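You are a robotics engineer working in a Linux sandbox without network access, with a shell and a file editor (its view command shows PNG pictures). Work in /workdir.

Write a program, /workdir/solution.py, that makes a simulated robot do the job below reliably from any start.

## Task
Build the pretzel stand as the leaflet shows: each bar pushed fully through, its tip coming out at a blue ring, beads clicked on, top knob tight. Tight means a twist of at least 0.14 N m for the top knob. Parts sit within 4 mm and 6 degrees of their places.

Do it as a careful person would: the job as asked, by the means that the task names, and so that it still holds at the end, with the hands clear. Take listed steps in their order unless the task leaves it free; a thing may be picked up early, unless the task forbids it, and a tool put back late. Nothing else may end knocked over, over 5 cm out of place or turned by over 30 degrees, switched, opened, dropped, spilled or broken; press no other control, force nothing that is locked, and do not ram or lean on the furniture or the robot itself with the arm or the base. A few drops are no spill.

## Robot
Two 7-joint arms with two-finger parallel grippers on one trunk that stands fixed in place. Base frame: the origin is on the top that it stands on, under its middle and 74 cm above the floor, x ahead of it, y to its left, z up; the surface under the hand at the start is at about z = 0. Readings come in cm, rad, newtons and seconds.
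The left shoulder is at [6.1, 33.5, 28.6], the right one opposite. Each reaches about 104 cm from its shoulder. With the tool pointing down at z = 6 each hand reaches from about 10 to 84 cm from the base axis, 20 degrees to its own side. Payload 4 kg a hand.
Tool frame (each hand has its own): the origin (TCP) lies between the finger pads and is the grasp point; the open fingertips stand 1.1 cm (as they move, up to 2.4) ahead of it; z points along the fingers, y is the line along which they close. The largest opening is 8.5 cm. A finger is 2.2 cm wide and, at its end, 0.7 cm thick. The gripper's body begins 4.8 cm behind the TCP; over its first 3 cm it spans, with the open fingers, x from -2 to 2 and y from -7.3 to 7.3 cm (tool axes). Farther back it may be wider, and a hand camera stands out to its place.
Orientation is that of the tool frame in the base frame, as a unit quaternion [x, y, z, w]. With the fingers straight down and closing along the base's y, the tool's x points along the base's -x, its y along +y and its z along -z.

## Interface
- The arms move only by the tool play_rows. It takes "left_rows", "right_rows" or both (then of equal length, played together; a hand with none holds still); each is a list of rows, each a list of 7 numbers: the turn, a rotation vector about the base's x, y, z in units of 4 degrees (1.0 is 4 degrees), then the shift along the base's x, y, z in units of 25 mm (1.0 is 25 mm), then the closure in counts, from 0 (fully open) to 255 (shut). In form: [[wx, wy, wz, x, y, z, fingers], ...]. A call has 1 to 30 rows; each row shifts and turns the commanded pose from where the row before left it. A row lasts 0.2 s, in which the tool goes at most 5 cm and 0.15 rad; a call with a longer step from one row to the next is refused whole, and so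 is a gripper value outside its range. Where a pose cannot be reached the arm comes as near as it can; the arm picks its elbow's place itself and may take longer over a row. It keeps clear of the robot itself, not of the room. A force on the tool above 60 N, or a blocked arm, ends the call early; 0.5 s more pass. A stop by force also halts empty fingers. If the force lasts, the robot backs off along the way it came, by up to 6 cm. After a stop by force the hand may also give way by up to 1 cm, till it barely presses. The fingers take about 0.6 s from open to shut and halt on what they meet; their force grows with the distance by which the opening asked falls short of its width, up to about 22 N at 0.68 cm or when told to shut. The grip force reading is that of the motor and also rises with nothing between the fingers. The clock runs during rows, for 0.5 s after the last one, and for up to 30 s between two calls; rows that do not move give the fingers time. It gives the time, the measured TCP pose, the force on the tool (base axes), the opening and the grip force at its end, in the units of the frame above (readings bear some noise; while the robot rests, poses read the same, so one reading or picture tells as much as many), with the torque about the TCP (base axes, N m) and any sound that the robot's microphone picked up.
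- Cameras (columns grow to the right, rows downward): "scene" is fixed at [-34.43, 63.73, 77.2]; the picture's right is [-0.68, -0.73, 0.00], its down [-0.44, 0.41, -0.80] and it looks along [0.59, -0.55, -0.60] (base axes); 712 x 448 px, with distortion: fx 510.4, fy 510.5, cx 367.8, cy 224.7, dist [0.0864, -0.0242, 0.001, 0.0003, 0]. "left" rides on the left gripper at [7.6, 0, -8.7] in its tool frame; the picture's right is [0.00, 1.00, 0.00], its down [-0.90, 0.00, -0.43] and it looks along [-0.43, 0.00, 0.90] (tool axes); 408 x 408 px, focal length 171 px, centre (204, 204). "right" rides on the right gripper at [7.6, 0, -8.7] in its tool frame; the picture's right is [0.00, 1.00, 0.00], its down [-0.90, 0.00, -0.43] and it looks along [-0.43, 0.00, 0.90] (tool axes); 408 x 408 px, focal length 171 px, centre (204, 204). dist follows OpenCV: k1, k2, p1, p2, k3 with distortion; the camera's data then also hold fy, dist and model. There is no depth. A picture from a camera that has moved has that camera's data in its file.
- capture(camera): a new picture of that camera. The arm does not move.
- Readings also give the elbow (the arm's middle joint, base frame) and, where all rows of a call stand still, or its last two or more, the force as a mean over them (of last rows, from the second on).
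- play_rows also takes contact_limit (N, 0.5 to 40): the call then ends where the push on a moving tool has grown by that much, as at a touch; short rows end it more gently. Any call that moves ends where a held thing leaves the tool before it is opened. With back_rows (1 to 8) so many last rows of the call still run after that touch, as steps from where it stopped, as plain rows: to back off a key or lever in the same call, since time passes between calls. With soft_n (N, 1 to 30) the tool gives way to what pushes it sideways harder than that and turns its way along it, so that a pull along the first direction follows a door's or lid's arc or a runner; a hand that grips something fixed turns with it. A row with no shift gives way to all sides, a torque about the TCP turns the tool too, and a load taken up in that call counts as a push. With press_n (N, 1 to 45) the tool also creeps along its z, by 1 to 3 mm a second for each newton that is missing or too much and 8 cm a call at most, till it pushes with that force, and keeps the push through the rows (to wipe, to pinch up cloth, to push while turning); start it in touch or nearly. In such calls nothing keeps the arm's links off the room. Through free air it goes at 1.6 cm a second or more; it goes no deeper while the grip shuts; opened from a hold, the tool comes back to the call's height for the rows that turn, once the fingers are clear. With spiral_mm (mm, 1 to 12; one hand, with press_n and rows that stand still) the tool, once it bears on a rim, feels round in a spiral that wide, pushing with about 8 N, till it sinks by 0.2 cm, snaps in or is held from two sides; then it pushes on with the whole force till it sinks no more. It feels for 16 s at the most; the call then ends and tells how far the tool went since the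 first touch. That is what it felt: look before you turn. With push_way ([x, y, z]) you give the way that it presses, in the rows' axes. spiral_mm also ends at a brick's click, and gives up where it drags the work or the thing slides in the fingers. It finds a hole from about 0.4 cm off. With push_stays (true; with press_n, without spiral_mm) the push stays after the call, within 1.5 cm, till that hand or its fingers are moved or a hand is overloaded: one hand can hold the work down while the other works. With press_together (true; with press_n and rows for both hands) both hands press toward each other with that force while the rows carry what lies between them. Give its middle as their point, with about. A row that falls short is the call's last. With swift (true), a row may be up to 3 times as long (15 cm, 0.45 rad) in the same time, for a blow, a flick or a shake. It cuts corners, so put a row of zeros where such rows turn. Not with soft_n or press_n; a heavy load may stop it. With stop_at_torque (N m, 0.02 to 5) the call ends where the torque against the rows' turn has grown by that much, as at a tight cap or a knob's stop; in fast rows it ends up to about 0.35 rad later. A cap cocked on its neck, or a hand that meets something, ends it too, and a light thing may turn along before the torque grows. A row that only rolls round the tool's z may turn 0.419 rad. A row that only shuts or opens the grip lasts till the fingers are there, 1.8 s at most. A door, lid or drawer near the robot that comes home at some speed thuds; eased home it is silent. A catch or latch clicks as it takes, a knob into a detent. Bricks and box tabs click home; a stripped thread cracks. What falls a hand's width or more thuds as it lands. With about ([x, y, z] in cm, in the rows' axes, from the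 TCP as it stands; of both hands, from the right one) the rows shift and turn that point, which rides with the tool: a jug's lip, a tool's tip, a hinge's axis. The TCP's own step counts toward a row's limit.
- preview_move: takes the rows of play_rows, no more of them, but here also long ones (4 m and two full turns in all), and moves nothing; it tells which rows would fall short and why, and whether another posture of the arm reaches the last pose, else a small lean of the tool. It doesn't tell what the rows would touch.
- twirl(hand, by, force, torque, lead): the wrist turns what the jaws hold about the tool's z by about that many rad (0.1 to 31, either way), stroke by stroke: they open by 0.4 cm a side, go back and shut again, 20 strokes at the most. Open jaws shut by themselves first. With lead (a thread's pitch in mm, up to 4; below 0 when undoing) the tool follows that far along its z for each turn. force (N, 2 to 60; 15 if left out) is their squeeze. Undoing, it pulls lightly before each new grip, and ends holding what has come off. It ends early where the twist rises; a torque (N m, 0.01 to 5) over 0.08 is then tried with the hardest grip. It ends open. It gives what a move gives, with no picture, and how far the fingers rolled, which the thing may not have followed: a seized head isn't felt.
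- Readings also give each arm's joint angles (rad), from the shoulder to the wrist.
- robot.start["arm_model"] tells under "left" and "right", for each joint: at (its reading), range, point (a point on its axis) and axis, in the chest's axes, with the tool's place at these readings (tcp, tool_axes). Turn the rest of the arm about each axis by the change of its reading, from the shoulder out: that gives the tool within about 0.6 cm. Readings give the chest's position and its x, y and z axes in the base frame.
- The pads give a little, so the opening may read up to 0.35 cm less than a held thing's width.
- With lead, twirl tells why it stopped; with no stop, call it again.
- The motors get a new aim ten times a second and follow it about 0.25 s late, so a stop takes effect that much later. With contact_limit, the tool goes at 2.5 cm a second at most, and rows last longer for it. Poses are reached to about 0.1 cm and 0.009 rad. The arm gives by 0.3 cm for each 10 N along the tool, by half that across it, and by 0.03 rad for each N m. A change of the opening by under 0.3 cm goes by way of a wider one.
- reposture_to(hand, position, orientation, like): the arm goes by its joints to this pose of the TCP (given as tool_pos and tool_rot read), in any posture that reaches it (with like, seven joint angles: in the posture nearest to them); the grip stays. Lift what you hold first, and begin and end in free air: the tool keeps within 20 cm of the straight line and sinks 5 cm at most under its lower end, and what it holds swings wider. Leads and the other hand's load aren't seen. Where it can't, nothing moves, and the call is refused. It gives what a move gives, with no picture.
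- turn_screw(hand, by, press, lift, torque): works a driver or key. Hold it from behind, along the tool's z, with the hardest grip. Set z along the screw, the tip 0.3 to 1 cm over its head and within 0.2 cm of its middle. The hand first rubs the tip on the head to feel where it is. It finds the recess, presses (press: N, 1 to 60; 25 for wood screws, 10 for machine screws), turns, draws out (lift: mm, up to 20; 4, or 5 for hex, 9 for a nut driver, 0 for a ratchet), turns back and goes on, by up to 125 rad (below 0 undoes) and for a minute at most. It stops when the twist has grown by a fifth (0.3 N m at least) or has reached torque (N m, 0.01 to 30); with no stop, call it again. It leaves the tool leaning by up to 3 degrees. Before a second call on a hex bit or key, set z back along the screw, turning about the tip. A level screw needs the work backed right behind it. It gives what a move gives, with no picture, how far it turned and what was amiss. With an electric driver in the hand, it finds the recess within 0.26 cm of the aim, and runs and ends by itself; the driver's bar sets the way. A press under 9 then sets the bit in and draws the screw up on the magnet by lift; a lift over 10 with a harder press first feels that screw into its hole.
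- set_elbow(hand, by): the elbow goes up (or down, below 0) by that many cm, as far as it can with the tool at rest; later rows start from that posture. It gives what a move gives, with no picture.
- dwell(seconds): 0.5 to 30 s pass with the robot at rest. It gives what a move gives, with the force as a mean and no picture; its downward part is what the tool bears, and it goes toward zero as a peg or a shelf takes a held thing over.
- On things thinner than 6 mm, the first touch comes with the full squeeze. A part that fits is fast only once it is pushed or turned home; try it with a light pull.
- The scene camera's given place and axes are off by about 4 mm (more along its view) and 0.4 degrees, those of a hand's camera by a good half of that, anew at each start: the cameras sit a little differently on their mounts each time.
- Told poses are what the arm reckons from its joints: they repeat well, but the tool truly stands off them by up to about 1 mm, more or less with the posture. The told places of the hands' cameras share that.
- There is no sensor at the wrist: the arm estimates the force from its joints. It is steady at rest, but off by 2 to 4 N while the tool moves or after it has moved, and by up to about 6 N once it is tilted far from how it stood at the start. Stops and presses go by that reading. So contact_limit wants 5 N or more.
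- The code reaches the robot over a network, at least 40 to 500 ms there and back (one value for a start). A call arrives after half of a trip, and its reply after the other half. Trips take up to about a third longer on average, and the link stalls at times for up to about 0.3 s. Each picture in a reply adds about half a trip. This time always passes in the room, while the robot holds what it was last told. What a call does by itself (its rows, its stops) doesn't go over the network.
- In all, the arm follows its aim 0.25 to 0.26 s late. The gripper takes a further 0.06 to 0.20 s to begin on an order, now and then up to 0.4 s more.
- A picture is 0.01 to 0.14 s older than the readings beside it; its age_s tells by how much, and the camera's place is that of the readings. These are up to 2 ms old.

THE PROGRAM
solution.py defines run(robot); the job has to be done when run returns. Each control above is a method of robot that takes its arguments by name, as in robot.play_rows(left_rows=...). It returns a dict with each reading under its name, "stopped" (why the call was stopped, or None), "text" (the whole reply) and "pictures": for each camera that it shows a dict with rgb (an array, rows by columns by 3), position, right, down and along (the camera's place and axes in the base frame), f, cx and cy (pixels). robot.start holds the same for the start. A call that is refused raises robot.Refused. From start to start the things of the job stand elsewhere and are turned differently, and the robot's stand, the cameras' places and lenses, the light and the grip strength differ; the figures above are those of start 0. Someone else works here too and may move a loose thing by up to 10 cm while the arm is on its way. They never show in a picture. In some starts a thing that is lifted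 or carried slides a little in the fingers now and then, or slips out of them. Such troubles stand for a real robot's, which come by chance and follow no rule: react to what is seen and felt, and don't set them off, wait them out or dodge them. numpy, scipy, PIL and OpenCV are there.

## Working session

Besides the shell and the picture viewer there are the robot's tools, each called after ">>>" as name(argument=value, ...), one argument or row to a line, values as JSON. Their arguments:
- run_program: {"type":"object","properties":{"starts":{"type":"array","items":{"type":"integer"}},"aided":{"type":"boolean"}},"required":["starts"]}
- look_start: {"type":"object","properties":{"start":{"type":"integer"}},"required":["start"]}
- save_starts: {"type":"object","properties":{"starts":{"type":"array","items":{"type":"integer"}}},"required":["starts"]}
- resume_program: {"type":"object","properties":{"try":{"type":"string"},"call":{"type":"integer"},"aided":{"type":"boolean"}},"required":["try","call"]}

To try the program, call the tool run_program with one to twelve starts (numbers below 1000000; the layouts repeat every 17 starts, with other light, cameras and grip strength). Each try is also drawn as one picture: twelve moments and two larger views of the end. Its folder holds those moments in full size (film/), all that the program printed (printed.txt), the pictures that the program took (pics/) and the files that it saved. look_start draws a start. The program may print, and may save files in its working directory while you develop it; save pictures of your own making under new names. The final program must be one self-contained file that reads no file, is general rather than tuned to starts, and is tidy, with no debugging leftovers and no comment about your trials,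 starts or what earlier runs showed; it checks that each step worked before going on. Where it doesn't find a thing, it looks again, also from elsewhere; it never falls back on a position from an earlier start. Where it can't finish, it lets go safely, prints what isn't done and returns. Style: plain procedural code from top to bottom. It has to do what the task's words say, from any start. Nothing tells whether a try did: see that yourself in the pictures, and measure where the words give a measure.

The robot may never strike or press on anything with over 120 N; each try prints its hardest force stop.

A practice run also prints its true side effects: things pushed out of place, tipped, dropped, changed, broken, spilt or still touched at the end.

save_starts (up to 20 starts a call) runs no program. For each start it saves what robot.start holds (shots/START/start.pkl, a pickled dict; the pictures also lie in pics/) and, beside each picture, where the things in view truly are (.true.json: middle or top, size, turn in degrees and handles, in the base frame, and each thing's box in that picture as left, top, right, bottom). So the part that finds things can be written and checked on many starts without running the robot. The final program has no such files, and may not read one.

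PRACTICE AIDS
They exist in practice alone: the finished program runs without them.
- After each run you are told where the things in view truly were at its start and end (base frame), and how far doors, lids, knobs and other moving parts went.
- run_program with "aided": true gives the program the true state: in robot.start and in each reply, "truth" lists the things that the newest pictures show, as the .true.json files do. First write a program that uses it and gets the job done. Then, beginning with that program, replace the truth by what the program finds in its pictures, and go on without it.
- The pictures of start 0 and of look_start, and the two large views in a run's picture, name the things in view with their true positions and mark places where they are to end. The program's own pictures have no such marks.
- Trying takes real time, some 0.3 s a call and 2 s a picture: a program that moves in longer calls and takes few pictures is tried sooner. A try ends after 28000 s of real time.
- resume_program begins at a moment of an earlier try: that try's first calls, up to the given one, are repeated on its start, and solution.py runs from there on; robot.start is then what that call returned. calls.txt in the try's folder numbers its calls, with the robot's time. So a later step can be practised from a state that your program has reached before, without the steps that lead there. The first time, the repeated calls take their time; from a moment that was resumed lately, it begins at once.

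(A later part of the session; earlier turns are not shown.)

```bash
cd /workdir && cat see.py && cat dbg.py && cat mk.sh
```

```text
# ---------------------------------------------------------------- the table from above

CELL = 0.3
CELLS = np.stack(np.meshgrid(np.arange(-30, 90, CELL), np.arange(-80, 85, CELL), 0.0, indexing="ij"), -1)[:, :, 0]


def colours(view, height):
    """A view laid onto a level plane: which cells show, and which have each colour, as judged against the table."""
    pixels, depth = project(view, (CELLS + height * Z).reshape(-1, 3))
    pixels, depth = pixels.reshape(*CELLS.shape[:2], 2), depth.reshape(CELLS.shape[:2])
    shown = (depth > 2) & (pixels > 1).all(-1) & (pixels < np.array(view.rgb.shape[1::-1]) - 2).all(-1)
    shown &= sample(view.cover, pixels) > depth
    red, _, blue = np.log(sample(cv2.GaussianBlur(view.rgb, (0, 0), 0.7), pixels) + 3).transpose(2, 0, 1)
    if view.hand not in state.table_tone:
        state.table_tone[view.hand] = np.percentile((red - blue)[shown & (abs(CELLS[..., 0] - 28) < 17) & (abs(CELLS[..., 1]) < 35)], 25)
    tones, places = np.dstack([red - blue, red]), CELLS + Z
    warmth, light = red - blue - state.table_tone[view.hand], 0 * red
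    for _ in range(3):
        table = (shown & (abs(warmth) < 0.07))[::5, ::5]
        if table.sum() > 200:
            trend = np.linalg.lstsq(places[::5, ::5][table], tones[::5, ::5][table], rcond=None)[0]
            warmth, light = (tones - places @ trend).transpose(2, 0, 1)
    return shown, {"table": abs(warmth) < 0.07, "blue": warmth < -0.35, "warm": warmth > 0.3, "light": (warmth > 0.25) & (light > -0.05)}


def shares(views, height):
    """For each colour and cell, the share of the views showing that cell which see this colour there."""
    seen, sums = np.zeros(CELLS.shape[:2], np.float32), {}
    for view in views:
        shown, masks = colours(view, height)
        seen += shown
        sums = {colour: sums.get(colour, 0) + (mask & shown).astype(np.float32) for colour, mask in masks.items()}
    return {colour: np.where(seen > 0, total / np.maximum(seen, 1), np.nan) for colour, total in sums.items()}


def largest_patch(mask, width):
    """The cells of the largest patch that is at least this wide."""
    mask = cv2.morphologyEx(mask.astype(np.uint8), cv2.MORPH_OPEN, np.ones((int(width / CELL) | 1,) * 2))
    count, labels, sizes, _ = cv2.connectedComponentsWithStats(mask)
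    if count < 2:
        raise Trouble("the table and the leaflet cannot be made out")
    return CELLS[labels == 1 + sizes[1:, cv2.CC_STAT_AREA].argmax()][::7]


def straight_side(points, headings):
    """Of these outward headings, the one along which the points end in the longest straight edge."""
    reaches = (points @ level(a) for a in headings)
    return level(headings[np.argmax([(reach > np.percentile(reach, 99.8) - 1.5).sum() for reach in reaches])])


def find_room(seen):
    """The table stands in a corner: walls run along its far and right sides."""
    points = largest_patch(seen["table"] > 0.6, 3)
    ahead = straight_side(points, np.arange(-65, 25, 0.5))
    sides = [ahead, np.cross(ahead, Z), -ahead, np.cross(Z, ahead)]
    state.table = np.array([[*side, max((points @ side).max(), (shoulders()[:, :3] @ side).max() + 10)] for side in sides])
    state.room = np.vstack([state.table + np.outer([-1.5, -1.5, 25, 30], [0, 0, 0, 1]), plane(-Z, 0 * Z), plane(Z, 100 * Z)])


def find_leaflet(seen):
    """The leaflet leans back from its front edge; the arms keep out of the wedge behind that."""
    paper = cv2.blur(((seen["table"] < 0.25) & (seen["warm"] < 0.6)).astype(np.float32), (7, 7)) > 0.5
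    points = largest_patch(paper & (outside(state.table, CELLS) < -1), 4)
    front = straight_side(points, heading(state.table[2]) + np.arange(-40, 40, 0.5))
    along, edge = np.cross(front, Z), (points @ front).max() * front
    ends = points[(edge - points) @ front < 6] @ along
    state.leaflet = np.array([plane(front + 0.5 * Z, edge), plane(Z, 27 * Z),
                              [*along, max(ends.max(), ends.min() + 42) + 1], [*-along, 1 - ends.min()]])


# ---------------------------------------------------------------- finding the parts

LYING = frame([0, 0, 0], X, Z)
KINDS = {
    "foot": Record(colour="warm", rests=[shift(0, 0, 3)], headings=[0], least=0.5, variants=[turn(Z, a) for a in range(0, 90, 11)]),
    "post": Record(colour="warm", rests=[shift(-11.4, 0, 1.5) @ LYING], headings=range(0, 180, 3), least=0.55,
                   variants=[end @ turn(Z, a) for end in (np.eye(4), shift(0, 0, 22.8) @ turn(X, 180)) for a in range(0, 360, 90)],
                   width=3.0, opening=5.5, hand="right"),
    "bar": Record(colour="light", rests=[shift(-1, 0, 1.6) @ LYING], headings=range(0, 360, 4), least=0.6,
                  variants=[np.eye(4), shift(0, 0, 1.9) @ turn(X, 180)], width=1.5, opening=3.0, hand="left"),
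    "knob": Record(colour="warm", rests=[shift(0, 0, 1.8)], headings=[0], least=0.45, variants=[np.eye(4)],
                   width=3.4, opening=5.2, hand="right"),
    "bead": Record(colour="blue", rests=[shift(0, 0, 1.05), shift(0, 0, 4.1)], headings=[0], least=0.3, variants=[np.eye(4)],
                   width=2.25, opening=4.0, hand="right"),
}
ROUND = ("bead", "knob")
SEATS = [("post", np.eye(4)),
         *[(kind, entry(k) @ shift(0, 0, depth)) for k in range(4) for kind, depth in (("bar", 0), ("bead", 11.5))],
         ("knob", shift(0, 0, 26.8))]
STAND_DOUBT = [0.3, 0.3, 0.1, 0.7, 0.7, 2]
LOOKOUTS = [((36, 20), (36, -20)), ((14, 10), (24, -45)), ((36, 50), (52, -25))]


def new_thing(kind, pose):
    return Record(kind=kind, shape=SHAPES[kind], balls=BALLS[kind], pose=pose, match=0, upright=False)


def copy(thing, **changes):
    return Record(**{**vars(thing), **changes})


def loose(kind):
    return [thing for thing in state.things if thing.kind == kind and thing is not state.stand and thing not in state.seated]


def neighbours(thing):
    """What else may stand in the way of seeing this thing."""
    return [near for near in state.things if near is not thing
            and (near is state.stand or np.linalg.norm(near.pose[:2, 3] - thing.pose[:2, 3]) < 25)]


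def doubts_along(thing, axes, shifts, turns):
    """Doubts that are given along the axes of this pose, in the thing's own axes. Round parts keep their turn."""
    shifts, turns = np.sqrt(np.square([shifts, turns]) @ np.square(axes[:3, :3].T @ thing.pose[:3, :3]))
    return {thing: [*shifts, *turns * (thing.kind not in ROUND)]}


def resting(thing):
    """The doubts about a thing at rest. A bar may lie on its rack or on the table; all else lies flat."""
    lift, tilt = (0.3, 1) if thing.kind == "bar" else (0.01, 0.02)
    return doubts_along(thing, np.eye(4), [0.7, 0.7, lift], [tilt, tilt, 3])


def held(hand):
    """The doubts about a part that may have slid between the fingers."""
    return doubts_along(state.load[hand], tool(hand), [0.25, 0.08, 0.25], [0.8, 2, 0.8])


def footprint(kind, pose, corner=CELLS[0, 0], size=CELLS.shape[:2], margin=0.0):
    """The cells that a part covers when seen from straight above."""
    mask = np.zeros(size, np.uint8)
    for part in SHAPES[kind]:
        cells = (apply(pose, part.corners) - corner)[:, 1::-1] / CELL
        cv2.fillConvexPoly(mask, cv2.convexHull(np.round(cells * 16).astype(np.int32)), 1, shift=4)
    return cv2.distanceTransform(1 - mask, cv2.DIST_L2, 3) * CELL <= margin


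def likely_poses(kind, layers, taken):
    """Resting poses in which this kind of part fills its outline with its colour and has none around it, best first."""
    about = KINDS[kind]
    half = int(abs(apply(about.rests[0], np.vstack([part.corners for part in SHAPES[kind]]))[:, :2]).max() / CELL) + 8
    best, which, poses = np.zeros(taken.shape, np.float32), np.zeros(taken.shape, int), []
    for rest in about.rests:
        share = np.nan_to_num(layers(rest[2, 3])[about.colour], nan=0.2) * ~taken
        for pose in (turn(Z, a) @ rest for a in about.headings):
            body, rim, ring = (footprint(kind, pose, -half * CELL, (2 * half + 1,) * 2, margin) for margin in (0, 0.5, 1.4))
            score = cv2.filter2D(share, -1, (body / body.sum() - (ring & ~rim) / (ring & ~rim).sum()).astype(np.float32))
            which[score > best], best = len(poses), np.maximum(best, score)
            poses.append(pose)
    while (best * ~taken).max() > 0.35:
        cell = np.unravel_index((best * ~taken).argmax(), best.shape)
        pose = shift(CELLS[cell]) @ poses[which[cell]]
        best[footprint(kind, pose, margin=0.6)] = 0
        yield pose


def best_fit(thing, poses, views, doubts_about, others=()):
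    """Of a thing's fits from several first guesses, the one that the pictures confirm best."""
    trials = [copy(thing, pose=pose) for pose in poses]
    for trial in trials:
        fit(views, doubts_about(trial), others)
    return max(trials, key=lambda trial: trial.match)


def find_parts(kind, count, views, layers, taken):
    """Adds to the known things up to count parts of this kind, lying on cells that are not yet taken."""
    about = KINDS[kind]
    for pose in islice(likely_poses(kind, layers, taken), count + 3 if count else 0):
        guess = new_thing(kind, pose)
        thing = best_fit(guess, [pose @ variant for variant in about.variants], views, resting, neighbours(guess))
        if thing.match > about.least:
            state.things.append(thing)
            taken |= footprint(kind, thing.pose, margin=0.8)
        if len(loose(kind)) == count:
            break
    return loose(kind)


def find_stand(views):
    """Finds the post in the foot, and those parts of the step in hand that sit at their places already."""
    known = state.stand or new_thing("post", state.foot.pose)
    base = frame(state.foot.pose[:3, 3], Z, known.pose[:3, 0])
    stand = best_fit(known, [base @ turn(Z, a) for a in range(0, 360, 45)], views,
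                     lambda trial: {trial: [0.3, 0.3, 0.05, 0.3, 0.3, 15]}, [state.foot])
    if stand.match < 0.5:
        return
    state.stand = stand
    state.things.append(stand)
    state.secured = max(state.secured, 1)
    for kind, seat in SEATS[state.secured:state.secured + 2]:
        seat = state.seated[0].pose @ shift(0, 0, 11.5) if state.seated else stand.pose @ seat
        depths = range(-9, 1) if kind == "bar" else (0, 0.6)
        part = best_fit(new_thing(kind, seat), [seat @ shift(0, 0, d) for d in depths], views,
                        lambda trial: {trial: [0.1, 0.1, 0.5, 1, 1, 0]}, state.things)
        if part.match < 0.55:
            break
        state.seated.append(part)
        state.things.append(part)


def find_things(views):
    """Makes out the room and all parts anew. Tells whether none is missing."""
    before, layers = state.things, cache(partial(shares, views))
    find_room(layers(0))
    find_leaflet(layers(0))
    taken = (outside(state.table, CELLS) > 0) | (outside(state.leaflet, CELLS) < 0)
    state.things, state.seated = [], []
    if find_parts("foot", 1, views, layers, taken):
        state.foot, = state.things
        if state.stand or not find_parts("post", 1, views, layers, taken):
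            find_stand(views)
    if not loose("post") and state.stand not in state.things:
        state.things += [thing for thing in before if thing is state.stand]
        return False
    if state.stand:
        views = [copy(view, cover=view.cover.copy()) for view in views]
        for view, thing in product(views, [state.stand, *state.seated]):
            cover(view, [apply(thing.pose, part.corners) for part in thing.shape if part.facing is None])
        layers = cache(partial(shares, views))
    due = [kind for kind, _ in SEATS[state.secured + len(state.seated):]]
    found = [len(find_parts(kind, due.count(kind), views, layers, taken)) == due.count(kind) for kind in ("bar", "knob", "bead")]
    for thing in state.things:
        thing.upright = not state.troubles or any(old.upright and np.linalg.norm(old.pose[:3, 3] - thing.pose[:3, 3]) < 0.6 for old in before)
    cells = CELLS[::4, ::4][((layers(1.05)["warm"] > 0.6) & ~taken)[::4, ::4]]
    state.clutter = np.column_stack([cells + 0.4 * Z, np.full(len(cells), 0.7)])
    return all(found)


def look_round(hand, spot):
    """Pictures all round from over this spot or near it, between which only the wrist rolls."""
    park(other(hand))
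    steps = [[x, y, 0] for x in range(-18, 19, 6) for y in range(-18, 19, 6)]
    option = go(hand, [Record(cost=np.linalg.norm(step) / 2, way=way,
                              course=[frame(np.add(spot, step), -Z, level(a + way * b)) for b in range(0, 289, 36)])
                       for step in steps for way in (1, -1) for a in range(0, 360, 30)])
    views = [look(hand)]
    for _ in range(4):
        play(hand, [[0, 0, option.way * 6, 0, 0, 0]] * 3)
        views.append(look(hand))
    return views


def calibrate(hand):
    """Finds how the camera sits on the hand, by rolling it close over the foot and the post."""
    post, = loose("post")
    views = look_round(hand, [*(state.foot.pose[:2, 3] + apply(post.pose, [0, 0, 11.4])[:2]) / 2, 14])
    doubts = {trial: resting(trial)[trial] for trial in map(copy, state.things)}
    fit(views, {**doubts, state.mount[hand]: [0.3] * 6}, reaches=(8, 8, 6, 4, 3, 2, 2, 1.5, 1.5))
    if max(thing.match for thing in doubts if thing.kind in ("foot", "post")) < 0.7:
        state.mount[hand].pose = np.eye(4)
        raise Trouble(f"the {hand} camera could not be checked against the parts")
    state.mount[hand].known = True


def survey():
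    """Looks over the table, from further places as long as a part is missing."""
    views = []
    for spots in LOOKOUTS:
        for hand, spot in zip(HANDS, spots):
            views += look_round(hand, [*spot, HIGH])
        complete = find_things(views)
        unknown = [hand for hand in HANDS[::-1] if not state.mount[hand].known]
        if unknown and loose("post"):
            for hand in unknown:
                calibrate(hand)
            complete = find_things(views)
        if complete:
            break
    if not loose("post") and state.stand not in state.things:
        raise Trouble("the foot or the post is not to be seen")


# ---- debugging hooks (practice only)
import pickle, time, sys, traceback
np.set_printoptions(precision=2,suppress=True,linewidth=200)
DBG=Record(n=0,t0=time.time(),maxtrouble=99)
def log(*a): print(DBG.n,*a,file=open('log.txt','a'))
def who(k=2):
    f=sys._getframe(k); out=[]
    while f and len(out)<3:
        n=f.f_code.co_name
        if n not in('call','play','<genexpr>','<listcomp>','travel','wrapped','<module>','run'): out.append(n)
        f=f.f_back
    return '<'.join(out)
_call=call
def call(name,**kw):
    try: r=_call(name,**kw)
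    except state.robot.Refused as e:
        DBG.n+=1; log('REFUSED',name,e,{k:np.round(v,2).tolist() if isinstance(v,list) else v for k,v in kw.items() if 'rows' not in k}); raise
    DBG.n+=1
    ex={k:v for k,v in r.items() if not (k.startswith(('left','right','chest','pictures')) or k in('t','text','truth','taken')) and v}
    h=kw.get('hand') or ('left' if 'left_rows' in kw else 'right')
    if name!='capture':
        print(DBG.n,who(),h[0],r['t'],r[h+'_tool_pos'],'F',r[h+'_force'],'T',r[h+'_torque'],'op',r[h+'_opening'],'q',np.round(r[h+'_joint angles'],2).tolist(),{k:v for k,v in kw.items() if k not in('left_rows','right_rows','hand','position','orientation','like')} or '',ex or '',file=open('calls.log','a'))
    if ex: log('  !',who(),h[0],'F',r.get(h+'_force'),str(ex)[:130])
    return r
_look=look
def look(hand):
    v=_look(hand); v.n=DBG.n; v.truth=state.reading.get("truth")
    d=dict(vars(v)); d['rgb']=v.rgb.astype(np.uint8); d['cover']=v.cover.astype(np.float16); d['mount']=vars(v.mount).copy(); d['reading']={k:x for k,x in state.reading.items() if k not in('pictures','text')}
    d['cover']=cv2.imencode('.png',np.minimum(v.cover*50,60000).astype(np.uint16))[1]
    pickle.dump(d,open(f'v{v.n:04d}.pkl','wb')); return v
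class Pk(pickle.Pickler):
    def reducer_override(self,o):
        if isinstance(o,Record): return (__import__('argparse').Namespace,(),vars(o))
        return NotImplemented
def dump(o,name):
    with open(name,'wb') as f: Pk(f).dump(o)
def snapshot(): return {k:v for k,v in vars(state).items() if k not in('robot','reading','arms')}
MID={'post':11.85,'bar':0.93,'foot':-1.5,'bead':0,'knob':0}
def truth_error(t,views):
    c=apply(t.pose,[0,0,MID[t.kind]]); cand=[np.array(x['centre']) for x in (views[-1].truth or []) if x['name'].split()[-1]==t.kind and 'centre' in x]
    if cand: return np.round(min((c-x for x in cand),key=np.linalg.norm),2)
_confirm=confirm
def confirm(views,doubts):
    old={t:t.pose.copy() for t in doubts}
    dump(dict(views=[v.n for v in views],doubts=list(doubts.items()),things=state.things,stand=state.stand),f'c{DBG.n:04d}.pkl')
    try: _confirm(views,doubts)
    finally:
        o=''
        for t in doubts:
            d=inverse(old[t])@t.pose; o+=f" | {t.kind} m{t.match:.2f} {t.pose[:3,3]} d{d[:3,3]} r{np.round(np.degrees(Rotation.from_matrix(d[:3,:3]).as_rotvec()),1)}"
            e=truth_error(t,views)
            if e is not None: o+=f" E{e}"
        log('  confirm',who().split('<')[0],[v.n for v in views],o)
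def staged(name,save=False):
    f=globals()[name]
    def wrapped(*a,**k):
        if save: dump(snapshot(),f'state{DBG.n:04d}.pkl')
        log('==' if save else '-',name,*[getattr(x,'kind',x) for x in a if isinstance(x,(int,str,Record))],'t',state.reading['t'],'cpu',round(time.process_time()),'real',round(time.time()-DBG.t0))
        try: return f(*a,**k)
        except Trouble as e:
            if not hasattr(e,'told'): e.told=1; log('TROUBLE',e,[x.name+':'+str(x.lineno) for x in traceback.extract_tb(e.__traceback__) if x.name!='wrapped'][-4:])
            raise
    globals()[name]=wrapped
for _n in ('survey','set_post','slide_stand','build_level','screw_on_knob','let_go'): staged(_n,True)
for _n in ('set_bar','set_bead','turn_stand','push_along','shift_aside','examine','put_down','secure'): staged(_n)
_find_things=find_things
def find_things(views):
    r=_find_things(views); log('  found',r,' '.join(f"{t.kind}{np.round(t.pose[:3,3],1).tolist()}m{t.match:.2f}".replace(' ','')+('S' if t is state.stand or t in state.seated else '' if t.upright else '?') for t in state.things),'clutter',len(state.clutter)); return r
_choose_site=choose_site
def choose_site():
    s=_choose_site(); log('  site',s.pose[:2,3],round(heading(s.pose[:3,0])),[t.kind for t in s.in_way]); return s
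def revive(o,memo):
    import argparse
    if id(o) in memo: return memo[id(o)]
    if isinstance(o,argparse.Namespace):
        r=memo[id(o)]=Record(); vars(r).update({k:revive(v,memo) for k,v in vars(o).items()}); return r
    if isinstance(o,(list,tuple)): return type(o)(revive(x,memo) for x in o)
    if isinstance(o,dict): return {k:revive(v,memo) for k,v in o.items()}
    return o
def load_state(robot,blob):
    import base64,zlib
    begin(robot); vars(state).update(revive(pickle.loads(zlib.decompress(base64.b64decode(blob[1]))),{})); DBG.n=blob[0]
class Stop(Exception): pass
_let_go=let_go
def let_go():
    if state.troubles>DBG.maxtrouble: dump(snapshot(),f'state{DBG.n:04d}.pkl'); raise Stop()
    _let_go()
_run=run
def run(robot):
    try: _run(robot)
    except Stop: log('STOPPED')
    except Exception: log(traceback.format_exc()); dump(snapshot(),f'state{DBG.n:04d}.pkl')
    log('END t',state.reading['t'],'cpu',round(time.process_time()),'real',round(time.time()-DBG.t0),'troubles',state.troubles)
#!/bin/bash
cd /workdir; cat "$@" > solution.py; python3 -m py_compile solution.py && echo built
```

```bash
cd /workdir && cat core.py && cat arm.py
```

```text
"""Builds the pretzel stand: post into the foot, four bars with their beads, then the top knob.

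Lengths are in cm, angles in degrees unless they are joint angles. A pose is a 4 x 4 matrix.
"""
from functools import cache, partial
from itertools import islice, product

import cv2
import numpy as np
from scipy.spatial.distance import cdist
from scipy.spatial.transform import Rotation

X, Y, Z = np.eye(3)
HANDS = ("left", "right")


class Record:
    """A bundle of named values."""

    def __init__(self, **values):
        vars(self).update(values)


class Trouble(Exception):
    """A step did not work out."""


# ---------------------------------------------------------------- geometry

def unit(v):
    return np.asarray(v, float) / np.linalg.norm(v)


def shift(*v):
    pose = np.eye(4)
    pose[:3, 3] = np.hstack(v)
    return pose


def turn(axis, degrees):
    pose = np.eye(4)
    pose[:3, :3] = Rotation.from_rotvec(unit(axis) * np.radians(degrees)).as_matrix()
    return pose


def frame(origin, z, x):
    """The pose at origin whose z axis is z and whose x axis comes nearest to x."""
    z = unit(z)
    x = unit(x - z * np.dot(x, z))
    pose = shift(origin)
    pose[:3, :3] = np.column_stack([x, np.cross(z, x), z])
    return pose


def nudge(step):
    """The pose change for three shifts and a rotation vector in rad."""
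    pose = shift(step[:3])
    pose[:3, :3] = Rotation.from_rotvec(step[3:]).as_matrix()
    return pose


def inverse(pose):
    return np.linalg.inv(pose)


def apply(pose, points):
    return np.asarray(points, float) @ pose[:3, :3].T + pose[:3, 3]


def gap(a, b):
    """The shift and the rotation vector (rad) that lead from pose a to pose b, in base axes."""
    return b[:3, 3] - a[:3, 3], Rotation.from_matrix(b[:3, :3] @ a[:3, :3].T).as_rotvec()


def heading(v):
    return np.degrees(np.arctan2(v[1], v[0]))


def level(degrees):
    return turn(Z, degrees)[:3, 0]


# ---------------------------------------------------------------- the parts, as sets of convex pieces

def box(xs, ys, zs):
    return np.array([[x, y, z] for x in xs for y in ys for z in zs], float)


def lathe(*profile, sides=32):
    """The corners of a turned piece about z, from (z, radius) pairs."""
    angles = np.arange(sides) * 2 * np.pi / sides
    return np.array([[r * np.cos(a), r * np.sin(a), z] for z, r in profile for a in angles])


def ovoid(radius, half_length):
    return lathe(*[(half_length * np.sin(a), radius * np.cos(a)) for a in np.linspace(-1.4, 1.4, 11)])


def piece(colour, corners, facing=None):
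    """A convex solid, or with facing a flat mark that is seen from that side only."""
    return Record(colour=colour, corners=corners, facing=facing)


HOLE_HEIGHTS = (10.5, 14.5, 18.5, 22.5)
ENTRY_SIDES = (0, -90, 180, 90)


def entry(k):
    """The plain mouth of hole k in the post's frame, with z leading in and x up."""
    out = level(ENTRY_SIDES[k])
    return frame(1.5 * out + HOLE_HEIGHTS[k] * Z, -out, Z)


def hole_marks():
    marks = []
    for k in range(4):
        way = entry(k)[:3, 2]
        marks.append(piece("dark", apply(entry(k), lathe((0.15, 0.55))), -way))
        marks.append(piece("blue", apply(entry(k), lathe((3.0, 1.28))), way))
        marks.append(piece("wood", apply(entry(k), lathe((3.0, 0.72))), way))
    return marks


SHAPES = {
    "foot": [piece("wood", lathe((0, 6.3), (-0.47, 7.27), (-0.83, 7.46), (-1.26, 7.5), sides=64)),
             piece("dark", box((-1.03, 1.03), (-1.03, 1.03), (-0.13,)), Z)],
    "post": [piece("wood", box((-1.5, 1.5), (-1.5, 1.5), (0, 25))),
             piece("wood", box((-1, 1), (-1, 1), (-2.2, 0))),
             piece("wood", lathe((25, 0.3), (25.9, 0.3)))] + hole_marks(),
    "bar": [piece("wood", lathe((0, 0.5), (10.5, 0.5))), piece("wood", lathe((10.5, 0.32), (11.5, 0.32))),
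            piece("wood", lathe((-7.5, 0.75), (0, 0.75))), piece("wood", ovoid(1.14, 1.23) - 8.42 * Z)],
    "bead": [piece("blue", lathe((-1.05, 0.73), (-0.53, 1.05), (0.03, 1.12), (0.6, 0.96), (1.05, 0.45))),
             piece("dark", lathe((-0.9, 0.37)), -Z)],
    "knob": [piece("brown", lathe((-1.8, 1.22), (-1.4, 1.53), (-0.8, 1.69), (-0.1, 1.65), (0.6, 1.45), (1.3, 0.95), (1.8, 0.2)))],
}


# ---------------------------------------------------------------- fitting shapes to pictures

TINTS = {"wood": (1, 0, -1), "brown": (1, 0, -1), "blue": (-1, 0, 1), "dark": (-0.6, -0.4, 0)}


def project(view, points):
    local = apply(inverse(view.pose), points)
    return view.centre + view.focal * local[:, :2] / np.maximum(local[:, 2:], 0.5), local[:, 2]


def sample(image, pixels):
    pixels = pixels.astype(np.float32)
    return cv2.remap(image, pixels[..., 0], pixels[..., 1], cv2.INTER_LINEAR, borderMode=cv2.BORDER_REPLICATE)


def cover(view, solids):
    """Notes in the view how near these convex solids are, so that what lies behind them counts as hidden."""
    for corners in solids:
        pixels, depth = project(view, corners)
        if depth.max() > 1:
            mask = np.zeros(view.cover.shape, np.uint8)
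            cv2.fillConvexPoly(mask, cv2.convexHull(np.round(pixels).astype(np.int32)), 1)
            np.minimum(view.cover, depth.min(), out=view.cover, where=cv2.dilate(mask, np.ones((3, 3))) > 0)


def outline(view, part, pose):
    """The outline of one piece in a picture: its polygon, and points along it with their outward normals."""
    corners = apply(pose, part.corners)
    pixels, depth = project(view, corners)
    if part.facing is not None and pose[:3, :3] @ part.facing @ unit(view.pose[:3, 3] - corners.mean(0)) < 0.25:
        return None
    if depth.max() < 1 or (pixels.max(0) < 0).any() or (pixels.min(0) > view.rgb.shape[1::-1]).any():
        return None
    ring = cv2.convexHull(pixels.astype(np.float32), returnPoints=False)[:, 0]
    ring = np.append(ring, ring[0])
    sides = np.diff(pixels[ring], axis=0)
    lengths = np.maximum(np.linalg.norm(sides, axis=1), 1e-6)
    normals = np.column_stack([sides[:, 1], -sides[:, 0]]) / lengths[:, None]
    run = np.append(0, np.cumsum(lengths))
    at = np.arange(0.5, run[-1], max(1.5, run[-1] / 400))
    side = np.searchsorted(run, at) - 1
    points = np.column_stack([np.interp(at, run, column) for column in corners[ring].T])
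    return Record(part=part, corners=pixels[ring[:-1]], sides=normals, near=depth.min(), points=points,
                  normals=normals[side], bounds=np.hstack([pixels.min(0), pixels.max(0)]).tolist())


def overlap(a, b):
    return all(a.bounds[k] < b.bounds[k + 2] + 2 and b.bounds[k] < a.bounds[k + 2] + 2 for k in (0, 1))


def covers(shape, pixels, margin):
    return (pixels @ shape.sides.T - (shape.corners * shape.sides).sum(1)).max(1) < margin


def find_edges(view, colour, pixels, normals, reach):
    """How far along each normal the picture steps out of this colour, and how strongly."""
    steps = np.arange(-reach - 1.5, reach + 1.6, 0.5)
    profile = sample(view.rgb, pixels[:, None] + steps[:, None] * normals[:, None]) @ TINTS[colour]
    fall = profile[:, :-4] - profile[:, 4:]
    steps = steps[2:-2]
    peaks = (fall[:, 1:-1] >= fall[:, :-2]) & (fall[:, 1:-1] >= fall[:, 2:])
    score = peaks * fall[:, 1:-1] * np.exp(-0.5 * (steps[1:-1] / reach) ** 2)
    rows, best = np.arange(len(pixels)), score.argmax(1) + 1
    before, peak, after = (fall[rows, best + k] for k in (-1, 0, 1))
    offset = steps[best] + np.clip(0.25 * (after - before) / np.maximum(2 * peak - before - after, 1e-3), -0.5, 0.5)
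    return offset, np.where(score.max(1) > 0, peak, 0)


def measure(view, things, others, reach):
    """For each piece of the things: its outline points in sight, their pull in space, and the edges found there."""
    shapes = [(thing, outline(view, part, thing.pose)) for thing in [*things, *others] for part in thing.shape]
    shapes = [(thing, shape) for thing, shape in shapes if shape]
    for thing, shape in shapes:
        if thing not in things:
            break
        pixels, depth = project(view, shape.points)
        shown = (depth > 2) & (pixels > 3).all(1) & (pixels < np.array(view.rgb.shape[1::-1]) - 4).all(1)
        shown &= sample(view.cover, pixels[None])[0] > depth
        for owner, other in shapes:
            bears_mark = shape.part.facing is not None and owner is thing and other.part is thing.shape[0]
            if other is shape or other.part.facing is not None or bears_mark or not overlap(shape, other):
                continue
            behind = other.near > depth if other.part.colour != shape.part.colour else np.zeros(len(depth), bool)
            shown &= behind | ~covers(other, pixels + shape.normals, 0.8)
        if shown.any():
            pixels, depth, normals = pixels[shown], depth[shown], shape.normals[shown]
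            offset, strength = find_edges(view, shape.part.colour, pixels, normals, reach)
            slope = np.column_stack([normals * view.focal, -((pixels - view.centre) * normals).sum(1)]) / depth[:, None]
            yield Record(thing=thing, part=shape.part, points=shape.points[shown], pixels=pixels, normals=normals,
                         pull=slope @ view.pose[:3, :3].T, offset=offset, strength=strength)


def leverage(pose, points, pull):
    """How the offsets change with a small shift and turn of a body, in its own axes."""
    local = pull @ pose[:3, :3]
    return np.hstack([local, np.cross(apply(inverse(pose), points), local)])


def fit(views, doubts, others=(), reaches=(6, 4, 3, 2, 2, 1.5, 1.5)):
    """Moves things and camera mounts till the things' outlines lie on the pictures' edges. Others may hide them.

    The doubts tell for each body how far it may be off in its own six ways (cm, degrees). Each thing gets a match:
    the share of its outline that the pictures confirm.
    """
    things = [body for body in doubts if body.shape]
    others = [thing for thing in others if thing not in doubts]
    slot = {body: slice(6 * k, 6 * k + 6) for k, body in enumerate(doubts)}
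    prior = 1 / np.maximum(np.array([*doubts.values()]) * np.repeat([1, np.pi / 180], 3), 1e-6).ravel() ** 2
    moved = np.zeros(len(prior))
    for reach in reaches:
        rows, edges = [], []
        for view in views:
            view.pose = view.base @ view.mount.pose
            for edge in measure(view, things, others, reach):
                row = np.zeros((len(edge.offset), len(prior)))
                row[:, slot[edge.thing]] = leverage(edge.thing.pose, edge.points, edge.pull)
                if view.mount in slot:
                    row[:, slot[view.mount]] = -leverage(view.pose, edge.points, edge.pull)
                rows.append(row)
                edges.append(edge)
        if not edges:
            break
        rows, offset = np.vstack(rows), np.hstack([edge.offset for edge in edges])
        trust = np.clip(np.hstack([edge.strength for edge in edges]) / 25 - 0.2, 0, 1)
        step = np.zeros(len(prior))
        for width in (reach, reach / 2, reach / 3):
            weight = trust / (1 + ((offset - rows @ step) / width) ** 2) ** 2
            step = np.linalg.solve(rows.T * weight @ rows + np.diag(prior), rows.T @ (weight * offset) - prior * moved)
        moved += step
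        for body in doubts:
            body.pose = body.pose @ nudge(step[slot[body]])
    for thing in things:
        good = [(edge.strength > 8) & (abs(edge.offset) < 1) for edge in edges if edge.thing is thing]
        thing.match = sum(g.sum() for g in good) / max(sum(len(g) for g in good), 20)
    for view in views:
        view.pose = view.base @ view.mount.pose


# ---------------------------------------------------------------- the robot's state

state = Record()
MOUNT = frame([7.6, 0, -8.7], [-0.43, 0, 0.9028], Y)


def other(hand):
    return HANDS[hand == "left"]


def call(name, **arguments):
    reply = getattr(state.robot, name)(**arguments)
    if "left_tool_pos" in reply:
        state.reading = reply
        state.snapped |= "snap" in str(reply.get("heard"))
        for hand, load in state.load.items():
            if load:
                load.pose = tool(hand) @ load.in_hand
    return reply


def read(hand, name):
    return np.array(state.reading[f"{hand}_{name}"], float)


def tool(hand):
    pose = shift(read(hand, "tool_pos"))
    pose[:3, :3] = Rotation.from_quat(read(hand, "tool_rot")).as_matrix()
    return pose


def fingertip(opening):
    """How far the fingertips stand ahead of the TCP."""
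    return np.sqrt(33.05 - (opening / 2 - 0.55) ** 2) - 3.3


# ---------------------------------------------------------------- reach and clearance

def kinematics(hand, postures):
    """The joints' points and axes and the tool's pose, for each posture."""
    arm, chest = state.arms[hand], state.chest
    pose = np.tile(np.eye(4), (len(postures), 1, 1))
    points, axes = [], []
    for point, axis, angle in zip(arm["point"] + chest, np.array(arm["axis"]), (postures - arm["at"]).T):
        points.append(pose[:, :3, :3] @ point + pose[:, :3, 3])
        axes.append(pose[:, :3, :3] @ axis)
        joint = np.tile(np.eye(4), (len(postures), 1, 1))
        joint[:, :3, :3] = Rotation.from_rotvec(np.outer(angle, unit(axis))).as_matrix()
        joint[:, :3, 3] = point - joint[:, :3, :3] @ point
        pose = pose @ joint
    x, _, z = np.array(arm["tool_axes"])
    return np.stack(points, 1), np.stack(axes, 1), pose @ frame(arm["tcp"] + chest, z, x)


def solve(hand, goals, postures, rounds):
    """Postures that reach the goals, found from the given ones with the upper arm's roll kept; and which do."""
    for _ in range(rounds):
        points, axes, pose = kinematics(hand, postures)
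        miss = np.hstack([(goals[:, :3, 3] - pose[:, :3, 3]) / 30,
                          Rotation.from_matrix(goals[:, :3, :3] @ pose[:, :3, :3].transpose(0, 2, 1)).as_rotvec()])
        effect = np.concatenate([np.cross(axes, pose[:, None, :3, 3] - points) / 30, axes], 2)
        effect[:, 2] = 0
        step = (effect @ np.linalg.solve(effect.transpose(0, 2, 1) @ effect + 1e-3 * np.eye(6), miss[..., None]))[..., 0]
        postures = postures + step * np.minimum(1, 0.5 / (abs(step).max(1, keepdims=True) + 1e-9))
    return postures, np.linalg.norm(miss, axis=1) < 0.005


def first_postures(hand, goals):
    """Elbow-up postures for the goals: several elbow swings, with the wrist either way over."""
    swings = np.array([0, 0.45, -0.45, 0.9, -0.9, 1.35, -1.35])
    owner = np.repeat(np.arange(len(goals)), len(swings))
    arm = state.arms[hand]
    wrist = apply_all(goals[owner], np.array([[0, 0, -31.0]]))[:, 0] - arm["point"][0]
    seeds = np.tile([0, 0.5, 0, 1.6, 0, 1.0, 0], (len(owner), 1))
    seeds[:, 0] = np.arctan2(wrist[:, 1], wrist[:, 0]) * arm["axis"][0][2]
    seeds[:, 2] = np.tile(swings, len(goals))
    postures, reached = solve(hand, goals[owner], seeds, 22)
    postures, owner = postures[reached], owner[reached]
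    flipped = postures * [1, 1, 1, 1, 1, -1, 1] + np.pi * np.array([0, 0, 0, 0, 1, 0, 1])
    return (np.vstack([postures, flipped]) + np.pi) % (2 * np.pi) - np.pi, np.tile(owner, 2)


def apply_all(poses, points):
    return points @ poses[:, :3, :3].transpose(0, 2, 1) + poses[:, None, :3, 3]


def chain_of_balls(a, b, radius, count):
    return np.column_stack([np.linspace(a, b, count), np.full(count, radius)])


def placed(pose, balls):
    return np.column_stack([apply(pose, balls[:, :3]), balls[:, 3]])


def hand_balls(opening):
    half, tip = opening / 2, fingertip(opening)
    sided = np.array([[0, half + 0.35, tip - 1, 1.0], [0, half + 1.4, tip - 4.3, 1.7], [0, 4.3, -6.3, 2.3], [5.5, 2.6, -15.5, 2.4]])
    return np.vstack([sided, sided * [1, -1, 1, 1], [[0, 0, -7, 2.3], [-4.3, 0, -10, 2.3], [8.2, 0, -9.9, 1.9], [0, 0, -12.5, 4.2]],
                      chain_of_balls(-17 * Z, -27 * Z, 4.3, 3)])


def arm_balls(hand, postures, opening, load=None):
    """The arm as balls (centres for each posture, radii): upper arm and forearm first, then the hand and its load."""
    points, _, pose = kinematics(hand, postures)
    links = [points[:, a, None] + np.linspace(start, 1, 6)[:, None] * (points[:, b] - points[:, a])[:, None]
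             for a, b, start in ((1, 3, 0.15), (3, 5, 0.17))]
    balls = hand_balls(opening)
    if load:
        balls = np.vstack([balls, placed(load.in_hand, load.balls)])
    return np.concatenate([*links, apply_all(pose, balls[:, :3])], 1), np.hstack([np.full(6, 5.8), np.full(6, 5.2), balls[:, 3]])


BALLS = {
    "foot": np.array([[*(radius * level(a) - 1.5 * Z), 1.9] for radius, step in ((5.7, 24), (2.7, 60)) for a in range(0, 360, step)]),
    "post": chain_of_balls(-0.7 * Z, 24.2 * Z, 1.9, 13),
    "bar": np.vstack([chain_of_balls(0.7 * Z, 11 * Z, 0.6, 9), chain_of_balls(-0.6 * Z, -7 * Z, 0.8, 6), [[0, 0, -8.55, 1.15]]]),
    "bead": np.array([[0, 0, 0, 1.15]]),
    "knob": np.array([[0, 0, 0, 1.8]]),
}
TRUNK = np.vstack([[[0, 0, 2, 5.5], [4, 0, 10, 4.5], [-5, 0, 10, 4.5]], chain_of_balls(14 * Z, 100 * Z, 3.0, 22)])


def shoulders():
    return np.vstack([chain_of_balls([*state.arms[hand]["point"][0][:2], 2], state.arms[hand]["point"][1] + state.chest, 5.5, 7)
                      for hand in HANDS] + [[[*(state.arms[hand]["point"][1] + state.chest), 7]] for hand in HANDS])


def obstacles(hand, absent=()):
    """All that this hand must keep off, as balls. The other arm counts with some room to spare."""
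    balls = [placed(thing.pose, thing.balls) for thing in state.things if thing not in absent and thing is not state.load[hand]]
    if other(hand) not in absent:
        centres, radii = arm_balls(other(hand), read(other(hand), "joint angles")[None], read(other(hand), "opening"))
        balls.append(np.column_stack([centres[0], radii + np.clip(radii - 2, 0, 1.5)]))
    return np.vstack([*balls, state.clutter, TRUNK])


def distances(centres, radii, balls):
    return np.array([(cdist(points, balls[:, :3]) - balls[:, 3]).min(1) for points in centres]) - radii


def plane(normal, point):
    return np.append(unit(normal), unit(normal) @ point)


def outside(planes, points):
    """How far points lie outside the convex space behind these planes."""
    return (points @ planes[:, :3].T - planes[:, 3]).max(-1)


def clearance(hand, postures, balls, opening, load=None):
    """The least free space round the arm, for each posture."""
    centres, radii = arm_balls(hand, postures, opening, load)
    room = np.minimum(-outside(state.room, centres), outside(state.leaflet, centres)) - radii + 0.2 * (radii < 1.2)
    upper_arm = np.linalg.norm(centres[:, 12:, None] - centres[:, None, :4], axis=-1).min(-1) - radii[12:] - 6.5
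    return np.hstack([room, distances(centres, radii, balls), distances(centres[:, 8:], radii[8:], shoulders()), upper_arm]).min(1)


def within_limits(hand, postures):
    low, high = np.array(state.arms[hand]["range"]).T
    margin = np.array([0.2, 0.2, 0.2, 0.04, 0.2, 0.1, 0.2])
    return ((postures > low + margin) & (postures < high - margin)).all(1) & (postures[:, 3] > 0.3)


def rank(hand, options, touched=(), absent=(), opening=None, spare=0):
    """Sorts out the options that the arm can follow with so much room to spare, best first.

    An option has a cost and a course of poses. The arm travels to the first one, which must stand clear of all
    that is not absent, and goes straight through the others, where it may meet the touched things.
    """
    opening = read(hand, "opening") if opening is None else opening
    load = None if state.load[hand] in absent else state.load[hand]
    courses = np.array([option.course for option in options])
    first, owner = first_postures(hand, courses[:, 0])
    postures, free = first, np.full(len(first), np.inf)
    for k in range(courses.shape[1]):
        keep = within_limits(hand, postures) & (free > spare)
        if k and keep.any():
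            postures, reached = solve(hand, courses[owner, k], postures, 8)
            keep &= reached & within_limits(hand, postures)
        first, owner, postures, free = first[keep], owner[keep], postures[keep], free[keep]
        if not keep.any():
            return []
        free = np.minimum(free, clearance(hand, postures, obstacles(hand, [*absent, *touched]), opening) if k else
                          clearance(hand, postures, obstacles(hand, absent), opening, load) - 0.3)
    cost = (np.array([option.cost for option in options])[owner] + 0.6 * abs(first[:, 2]) + 0.5 * (first[:, 5] < 0)
            + 0.15 * abs(first - read(hand, "joint angles")).sum(1) - 0.3 * np.minimum(free, 3)
            + state.random.uniform(0, state.variety, len(options))[owner])
    return [Record(**vars(options[owner[k]]), posture=first[k]) for k in np.argsort(cost) if free[k] > spare]


def between(postures, step):
    """The postures along a path through these, at most step (rad) apart."""
    legs = [np.linspace(a, b, int(abs(b - a).max() / step) + 2)[1:] for a, b in zip(postures, postures[1:])]
    return np.vstack(legs)


def find_way(hand, goal):
    """A free path of postures to this one, or None."""
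    start, balls, opening, load = read(hand, "joint angles"), obstacles(hand), read(hand, "opening"), state.load[hand]
    ends = np.array([start, goal])
    at_ends = clearance(hand, ends, balls, opening, load)
    count = 500
    shares = np.sort(state.random.uniform(-0.1, 1.1, (count, 2, 1)), axis=1)
    spread = np.linspace(0.05, 1, count)[:, None, None] * [0.6, 0.5, 0.4, 0.5, 0.6, 0.6, 0.7]
    vias = start + shares * (goal - start) + spread * (state.random.normal(size=(count, 2, 7)) - [0, 0.8, 0, 0, 0, 0, 0])
    paths = [ends] + [np.array([start, *pair, goal]) for pair in vias if within_limits(hand, pair).all()]
    for spare, path in product((2.5, 1.2), paths):
        for step in (0.3, 0.03):
            postures = between(path, step)
            wanted = np.minimum(spare, (at_ends - 0.1 + 4 * abs(postures[:, None] - ends).max(2)).min(1))
            if (clearance(hand, postures, balls, opening, load) < wanted).any():
                break
        else:
            return path
    return None


# ---------------------------------------------------------------- moving

HIGH = 40


def travel(hand, goal, pose=None):
    """Takes the arm through free air to a posture. Tells whether it got there."""
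    path = find_way(hand, goal)
    if path is None:
        return False
    legs = between(path, 1.0)
    poses = kinematics(hand, legs)[2]
    poses[-1] = poses[-1] if pose is None else pose
    for posture, pose in zip(legs, poses):
        try:
            reply = call("reposture_to", hand=hand, position=pose[:3, 3].tolist(), like=posture.tolist(),
                         orientation=Rotation.from_matrix(pose[:3, :3]).as_quat().tolist())
        except state.robot.Refused:
            return False
        check_load(hand)
        if reply["stopped"] or abs(read(hand, "joint angles") - posture).max() > 0.6:
            return False
    return True


def choices(hand, options, **details):
    """The options that the arm can follow, worked out in batches from the cheapest on."""
    options = sorted(options, key=lambda option: option.cost)
    for k in range(0, len(options), 48):
        yield from rank(hand, options[k:k + 48], **details)[:4]


def try_to_go(hand, options, **details):
    """Takes the arm to the start of the best option that it can follow, and returns that option, or None."""
    return next((option for option in islice(choices(hand, options, **details), 6) if travel(hand, option.posture, option.course[0])), None)


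def park(hand):
    """Takes the hand high up and out to its own side."""
    side, shoulder = 1 if hand == "left" else -1, [*state.arms[hand]["point"][0][:2], HIGH]
    try_to_go(hand, [Record(cost=abs(a - 15) / 10 + reach / 8, course=[frame(shoulder + reach * level(side * a), -Z, level(b))])
                     for a in range(-75, 46, 15) for reach in (25, 33) for b in range(0, 360, 30)])


def go(hand, options, **details):
    """Like try_to_go, but if need be an idle other arm makes room, or the way leads over the parking place."""
    option = try_to_go(hand, options, **details)
    if not option and state.closure[other(hand)] < 255:
        park(other(hand))
        option = try_to_go(hand, options, **details)
    if not option and any(choices(hand, options, **details)):
        park(hand)
        option = try_to_go(hand, options, **details)
    if not option:
        raise Trouble(f"the {hand} arm finds no way to its place")
    return option


def play(hand, rows, **options):
    reply = call("play_rows", **{f"{hand}_rows": [[*map(float, row), state.closure[hand]] for row in rows]}, **options)
    check_load(hand)
    return reply


def glide(hand, way, twist=(0, 0, 0), pace=1.5, limit=15):
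    """Shifts and turns the tool's aim evenly, by at most pace cm a row. Tells whether it met less than limit N."""
    count = int(np.ceil(max(np.linalg.norm(way) / pace, np.linalg.norm(twist) / 0.08, 1)))
    row = np.hstack([np.degrees(twist) / 4, np.divide(way, 2.5)]) / count
    guard = {"contact_limit": limit} if limit else {}
    return not any(play(hand, [row] * min(30, count - k), **guard)["stopped"] for k in range(0, count, 30))


def move(hand, goal, limit=15):
    """A straight move that must get to its goal without meeting anything."""
    if not glide(hand, *gap(tool(hand), goal), limit=limit) or np.linalg.norm(gap(tool(hand), goal)[0]) > 0.7:
        raise Trouble(f"the {hand} hand was stopped on its way")


def settle(hand, goal):
    """Brings the tool as exactly to a near pose as its joints' friction lets it."""
    for _ in range(4):
        way, twist = gap(tool(hand), goal)
        if np.linalg.norm(way) > 0.07 or np.linalg.norm(twist) > 0.007:
            move(hand, goal)


def withdraw(hand, by=6):
    glide(hand, -by * tool(hand)[:3, 2])


def open_to(hand, width):
    state.load[hand] = None
    closure = round((8.5 - width) * 30)
    if closure != state.closure[hand]:
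        state.closure[hand] = closure
        play(hand, np.zeros((1, 6)))


def shut_on(hand, width):
    open_to(hand, 0)
    if not -0.55 < read(hand, "opening") - width < 0.35:
        raise Trouble(f"the {hand} hand did not get hold of its part")


def check_load(hand):
    load = state.load[hand]
    if load and read(hand, "opening") < load.width - 0.6:
        state.load[hand] = None
        state.things.remove(load)
        raise Trouble(f"the {load.kind} slipped out of the {hand} hand")


def look(hand):
    """A picture from a hand's camera, placed by the tool's pose and the camera's mount."""
    picture = call("capture", camera=hand)["pictures"][hand]
    view = Record(hand=hand, rgb=picture["rgb"].astype(np.float32), base=tool(hand) @ MOUNT, mount=state.mount[hand],
                  centre=np.array([picture["cx"], picture["cy"]]) - 0.5, focal=picture["f"])
    view.pose = view.base @ view.mount.pose
    view.cover = np.full(view.rgb.shape[:2], 1000, np.float32)
    view.cover[280:] = 0
    balls = [TRUNK, shoulders()]
    for owner in HANDS:
        cover(view, [apply(tool(owner), corners) for corners in finger_boxes(read(owner, "opening"))])
        centres, radii = arm_balls(owner, read(owner, "joint angles")[None], read(owner, "opening"))
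        balls.append(np.column_stack([centres[0], radii])[:12 if owner == hand else None])
    cover(view, [ball[:3] + ovoid(ball[3], ball[3])[::3] * 1.1 for ball in np.vstack(balls) if ball[3] > 1.8])
    return view


def finger_boxes(opening):
    half, tip = opening / 2, fingertip(opening)
    for side in (1, -1):
        yield box((-1.1, 1.1), (side * half, side * (half + 0.7)), (tip - 3.75, tip))
        yield box((-1.4, 1.4), (side * (half + 0.7), side * (half + 1.4)), (tip - 6, tip - 1))
        yield box((-2, 2), (side * (half + 0.2), side * 6.5), (-9, tip - 4))
```

```bash
cd /workdir && cut -c1-260 runs/030_start1/log.txt | head -70
```

```text
4 == let_go t 4.2 cpu 1 real 10
4 == survey t 4.2 cpu 1 real 10
27   found True foot[24.4,-12.1,3.0]m0.87 post[46.0,-3.6,1.5]m0.79 bar[14.6,28.9,1.5]m0.84 bar[30.3,27.3,1.7]m0.84 bar[25.1,27.9,1.6]m0.75 bar[19.8,28.3,1.6]m0.73 knob[29.7,-29.5,1.8]m0.67 bead[43.7,-54.0,1.0]m0.85 bead[19.1,-48.6,1.1]m0.85 bead[20.9,-37.1,1.1
52   found True foot[24.3,-12.0,3.0]m0.96 post[46.0,-3.6,1.5]m0.87 bar[15.0,28.6,2.0]m0.91 bar[30.4,27.0,2.1]m0.87 bar[25.2,27.6,1.9]m0.82 bar[20.0,28.1,2.1]m0.83 knob[29.7,-29.5,1.8]m0.82 bead[19.0,-48.7,1.1]m0.86 bead[43.8,-54.1,1.0]m0.84 bead[20.9,-37.2,1.1
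52 == set_post t 92.7 cpu 24 real 174
60   confirm pick [60]  | post m0.99 [45.9  -3.61  1.51] d[0.   0.08 0.08] r[-0.2  0.   0. ] E[-0.02 -0.09  0.01]
67   confirm pick [67]  | post m0.88 [45.86 -3.45  7.44] d[-0.1   0.03 -0.16] r[-0.   1.4  0. ] E[-0.07  0.07  0.25]
78   confirm set_post [77, 78]  | post m0.72 [ 24.37 -12.16  10.15] d[0.11 0.02 0.17] r[ 0.4 -1.4 -1.1] E[-0.01  0.03  0.1 ] | foot m0.99 [ 24.3  -12.02   3.02] d[-0.04 -0.02  0.02] r[-0.  -0.  -0.7] E[-0.   -0.02  0.02]
82   confirm set_post [81, 82]  | post m0.78 [ 24.36 -11.99   5.96] d[ 0.01  0.03 -0.04] r[ 0.2 -0.1 -0. ] E[ 0.03 -0.03  0.11] | foot m0.98 [ 24.3  -12.03   3.03] d[ 0.01 -0.01  0.  ] r[-0.   0.   1.1] E[-0.   -0.03  0.03]
84   ! glide<set_post<build r F [-0.9, 0.2, 2.7] {'stopped': "stopped in row 6 (right hand): the force on the tool changed by as much as was asked; the commanded pose now lies on 
87   confirm set_post [86, 87]  | post m0.71 [ 24.18 -12.07   6.52] d[ 0.01 -0.03 -0.  ] r[-0. -0. -0.] E[-0.06  0.    0.07] | foot m0.96 [ 24.29 -12.04   3.03] d[ 0.   -0.01  0.  ] r[-0.   0.   0.9] E[-0.01 -0.04  0.03]
91   confirm set_post [90, 91]  | post m0.74 [ 24.35 -12.05   6.02] d[0.   0.02 0.01] r[0.1 0.  0.1] E[ 0.02 -0.06  0.07] | foot m0.98 [ 24.28 -12.03   3.03] d[-0.01 -0.01 -0.  ] r[-0.   0.   0.3] E[-0.02 -0.03  0.03]
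92   ! glide<set_post<build r F [0.1, 0.0, 3.5] {'stopped': "stopped in row 6 (right hand): the force on the tool changed by as much as was asked; the commanded pose now lies on 
95   confirm set_post [94, 95]  | post m0.77 [ 24.34 -12.14   6.55] d[0.01 0.02 0.06] r[ 0.1  0.  -0. ] E[-0.01 -0.02  0.1 ] | foot m0.98 [ 24.28 -12.06   3.02] d[ 0.03 -0.02 -0.01] r[-0.  -0.  -0.2] E[-0.02 -0.06  0.02]
101   confirm set_post [100, 101]  | post m0.77 [ 24.32 -12.25   5.93] d[ 0.02  0.02 -0.06] r[0.2 0.  0. ] E[ 0.02 -0.03  0.08] | foot m0.97 [ 24.33 -12.05   3.02] d[ 0.01  0.05 -0.  ] r[-0.  -0.   1.6] E[ 0.03 -0.05  0.02]
103   ! glide<set_post<build r F [-0.8, 0.3, 1.5] {'stopped': "stopped in row 5 (right hand): the force on the tool changed by as much as was asked; the commanded pose now lies on 
106   confirm set_post [105, 106]  | post m0.76 [ 24.43 -12.13   6.59] d[-0.02  0.    0.02] r[ 0.  -0.1  0. ] E[ 0.03 -0.04  0.04] | foot m0.99 [ 24.27 -12.03   3.02] d[-0.05 -0.04 -0.  ] r[-0.   0.   0.6] E[-0.03 -0.03  0.02]
112   confirm set_post [111, 112]  | post m0.75 [ 24.17 -11.96   6.  ] d[ 0.01  0.02 -0.05] r[ 0.1 -0.  -0.3] E[-0.   -0.05  0.05] | foot m0.98 [ 24.33 -12.03   3.02] d[0.04 0.05 0.  ] r[-0.   0.   0.2] E[ 0.03 -0.03  0.02]
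117   ! glide<set_post<build r F [0.2, -0.7, 3.2] {'stopped': "stopped in row 6 (right hand): the force on the tool changed by as much as was asked; the commanded pose now lies on 
120   confirm set_post [119, 120]  | post m0.73 [ 24.32 -11.92   6.59] d[0.05 0.01 0.07] r[ 0.1 -0.3 -0.1] E[-0.   -0.06  0.14] | foot m0.97 [ 24.28 -12.05   3.02] d[-0.01 -0.05 -0.  ] r[-0.   0.   0.3] E[-0.02 -0.05  0.02]
124   confirm set_post [123, 124]  | post m0.76 [ 24.48 -11.99   5.67] d[ 0.02  0.   -0.32] r[-0.1  0.  -0. ] E[-0.04 -0.05  0.02] | foot m0.98 [ 24.29 -12.03   3.02] d[-0.01  0.02 -0.  ] r[-0.   0.   0.7] E[-0.01 -0.03  0.02]
129   ! glide<set_post<build r F [-0.7, 0.6, 4.0] {'stopped': "stopped in row 5 (right hand): the force on the tool changed by as much as was asked; the commanded pose now lies on 
132   confirm set_post [131, 132]  | post m0.72 [ 24.36 -11.97   6.53] d[-0.02 -0.01 -0.03] r[-0.1 -0.1 -0.3] E[-0.05  0.    0.08] | foot m0.98 [ 24.32 -11.98   3.02] d[-0.02  0.05  0.01] r[-0.   0.  -0.5] E[0.02 0.02 0.02]
136   confirm set_post [135, 136]  | post m0.73 [ 24.21 -12.1    6.02] d[0.01 0.   0.02] r[-0.   0.1 -0. ] E[ 0.02 -0.09  0.07] | foot m0.98 [ 24.28 -12.07   3.02] d[ 0.05 -0.09  0.  ] r[-0.   0.   0.1] E[-0.02 -0.07  0.02]
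139   ! glide<set_post<build r F [-0.7, 0.6, 3.1] {'stopped': "stopped in row 5 (right hand): the force on the tool changed by as much as was asked; the commanded pose now lies on 
140 TROUBLE the post did not go into the foot ['set_post:1134']
140 == let_go t 216.3 cpu 27 real 457
140 - put_down right t 216.3 cpu 27 real 457
146   confirm put_down [146]  | post m0.94 [42.13 -8.54  6.47] d[-0.08 -0.1  -0.02] r[-1.1  0.3  0. ] E[-0.07 -0.09  0.02]
149 == survey t 240.7 cpu 28 real 518
174   found True foot[24.4,-12.0,3.0]m0.97 post[42.1,-8.7,1.5]m0.87? bar[15.1,28.5,2.1]m0.86 bar[30.4,26.9,2.2]m0.82 bar[20.1,28.0,2.1]m0.83 bar[25.3,27.5,2.2]m0.80 knob[29.7,-29.5,1.8]m0.75 bead[43.8,-54.3,1.1]m0.82 bead[18.9,-48.6,1.1]m0.75 bead[20.8,-37.1,1
174 == set_post t 288.9 cpu 39 real 602
182   confirm pick [182]  | post m0.01 [42.85 -8.45  1.5 ] d[ 0.   -0.74 -0.25] r[ 1.9  0.  -0. ] E[-6.44  2.9   0.  ]
182 TROUBLE the post is not where it was expected ['fetch:1106', 'pick:1006', 'confirm:1571', 'confirm:930']
182 STOPPED
182 END t 321.5 cpu 39 real 645 troubles 2
```

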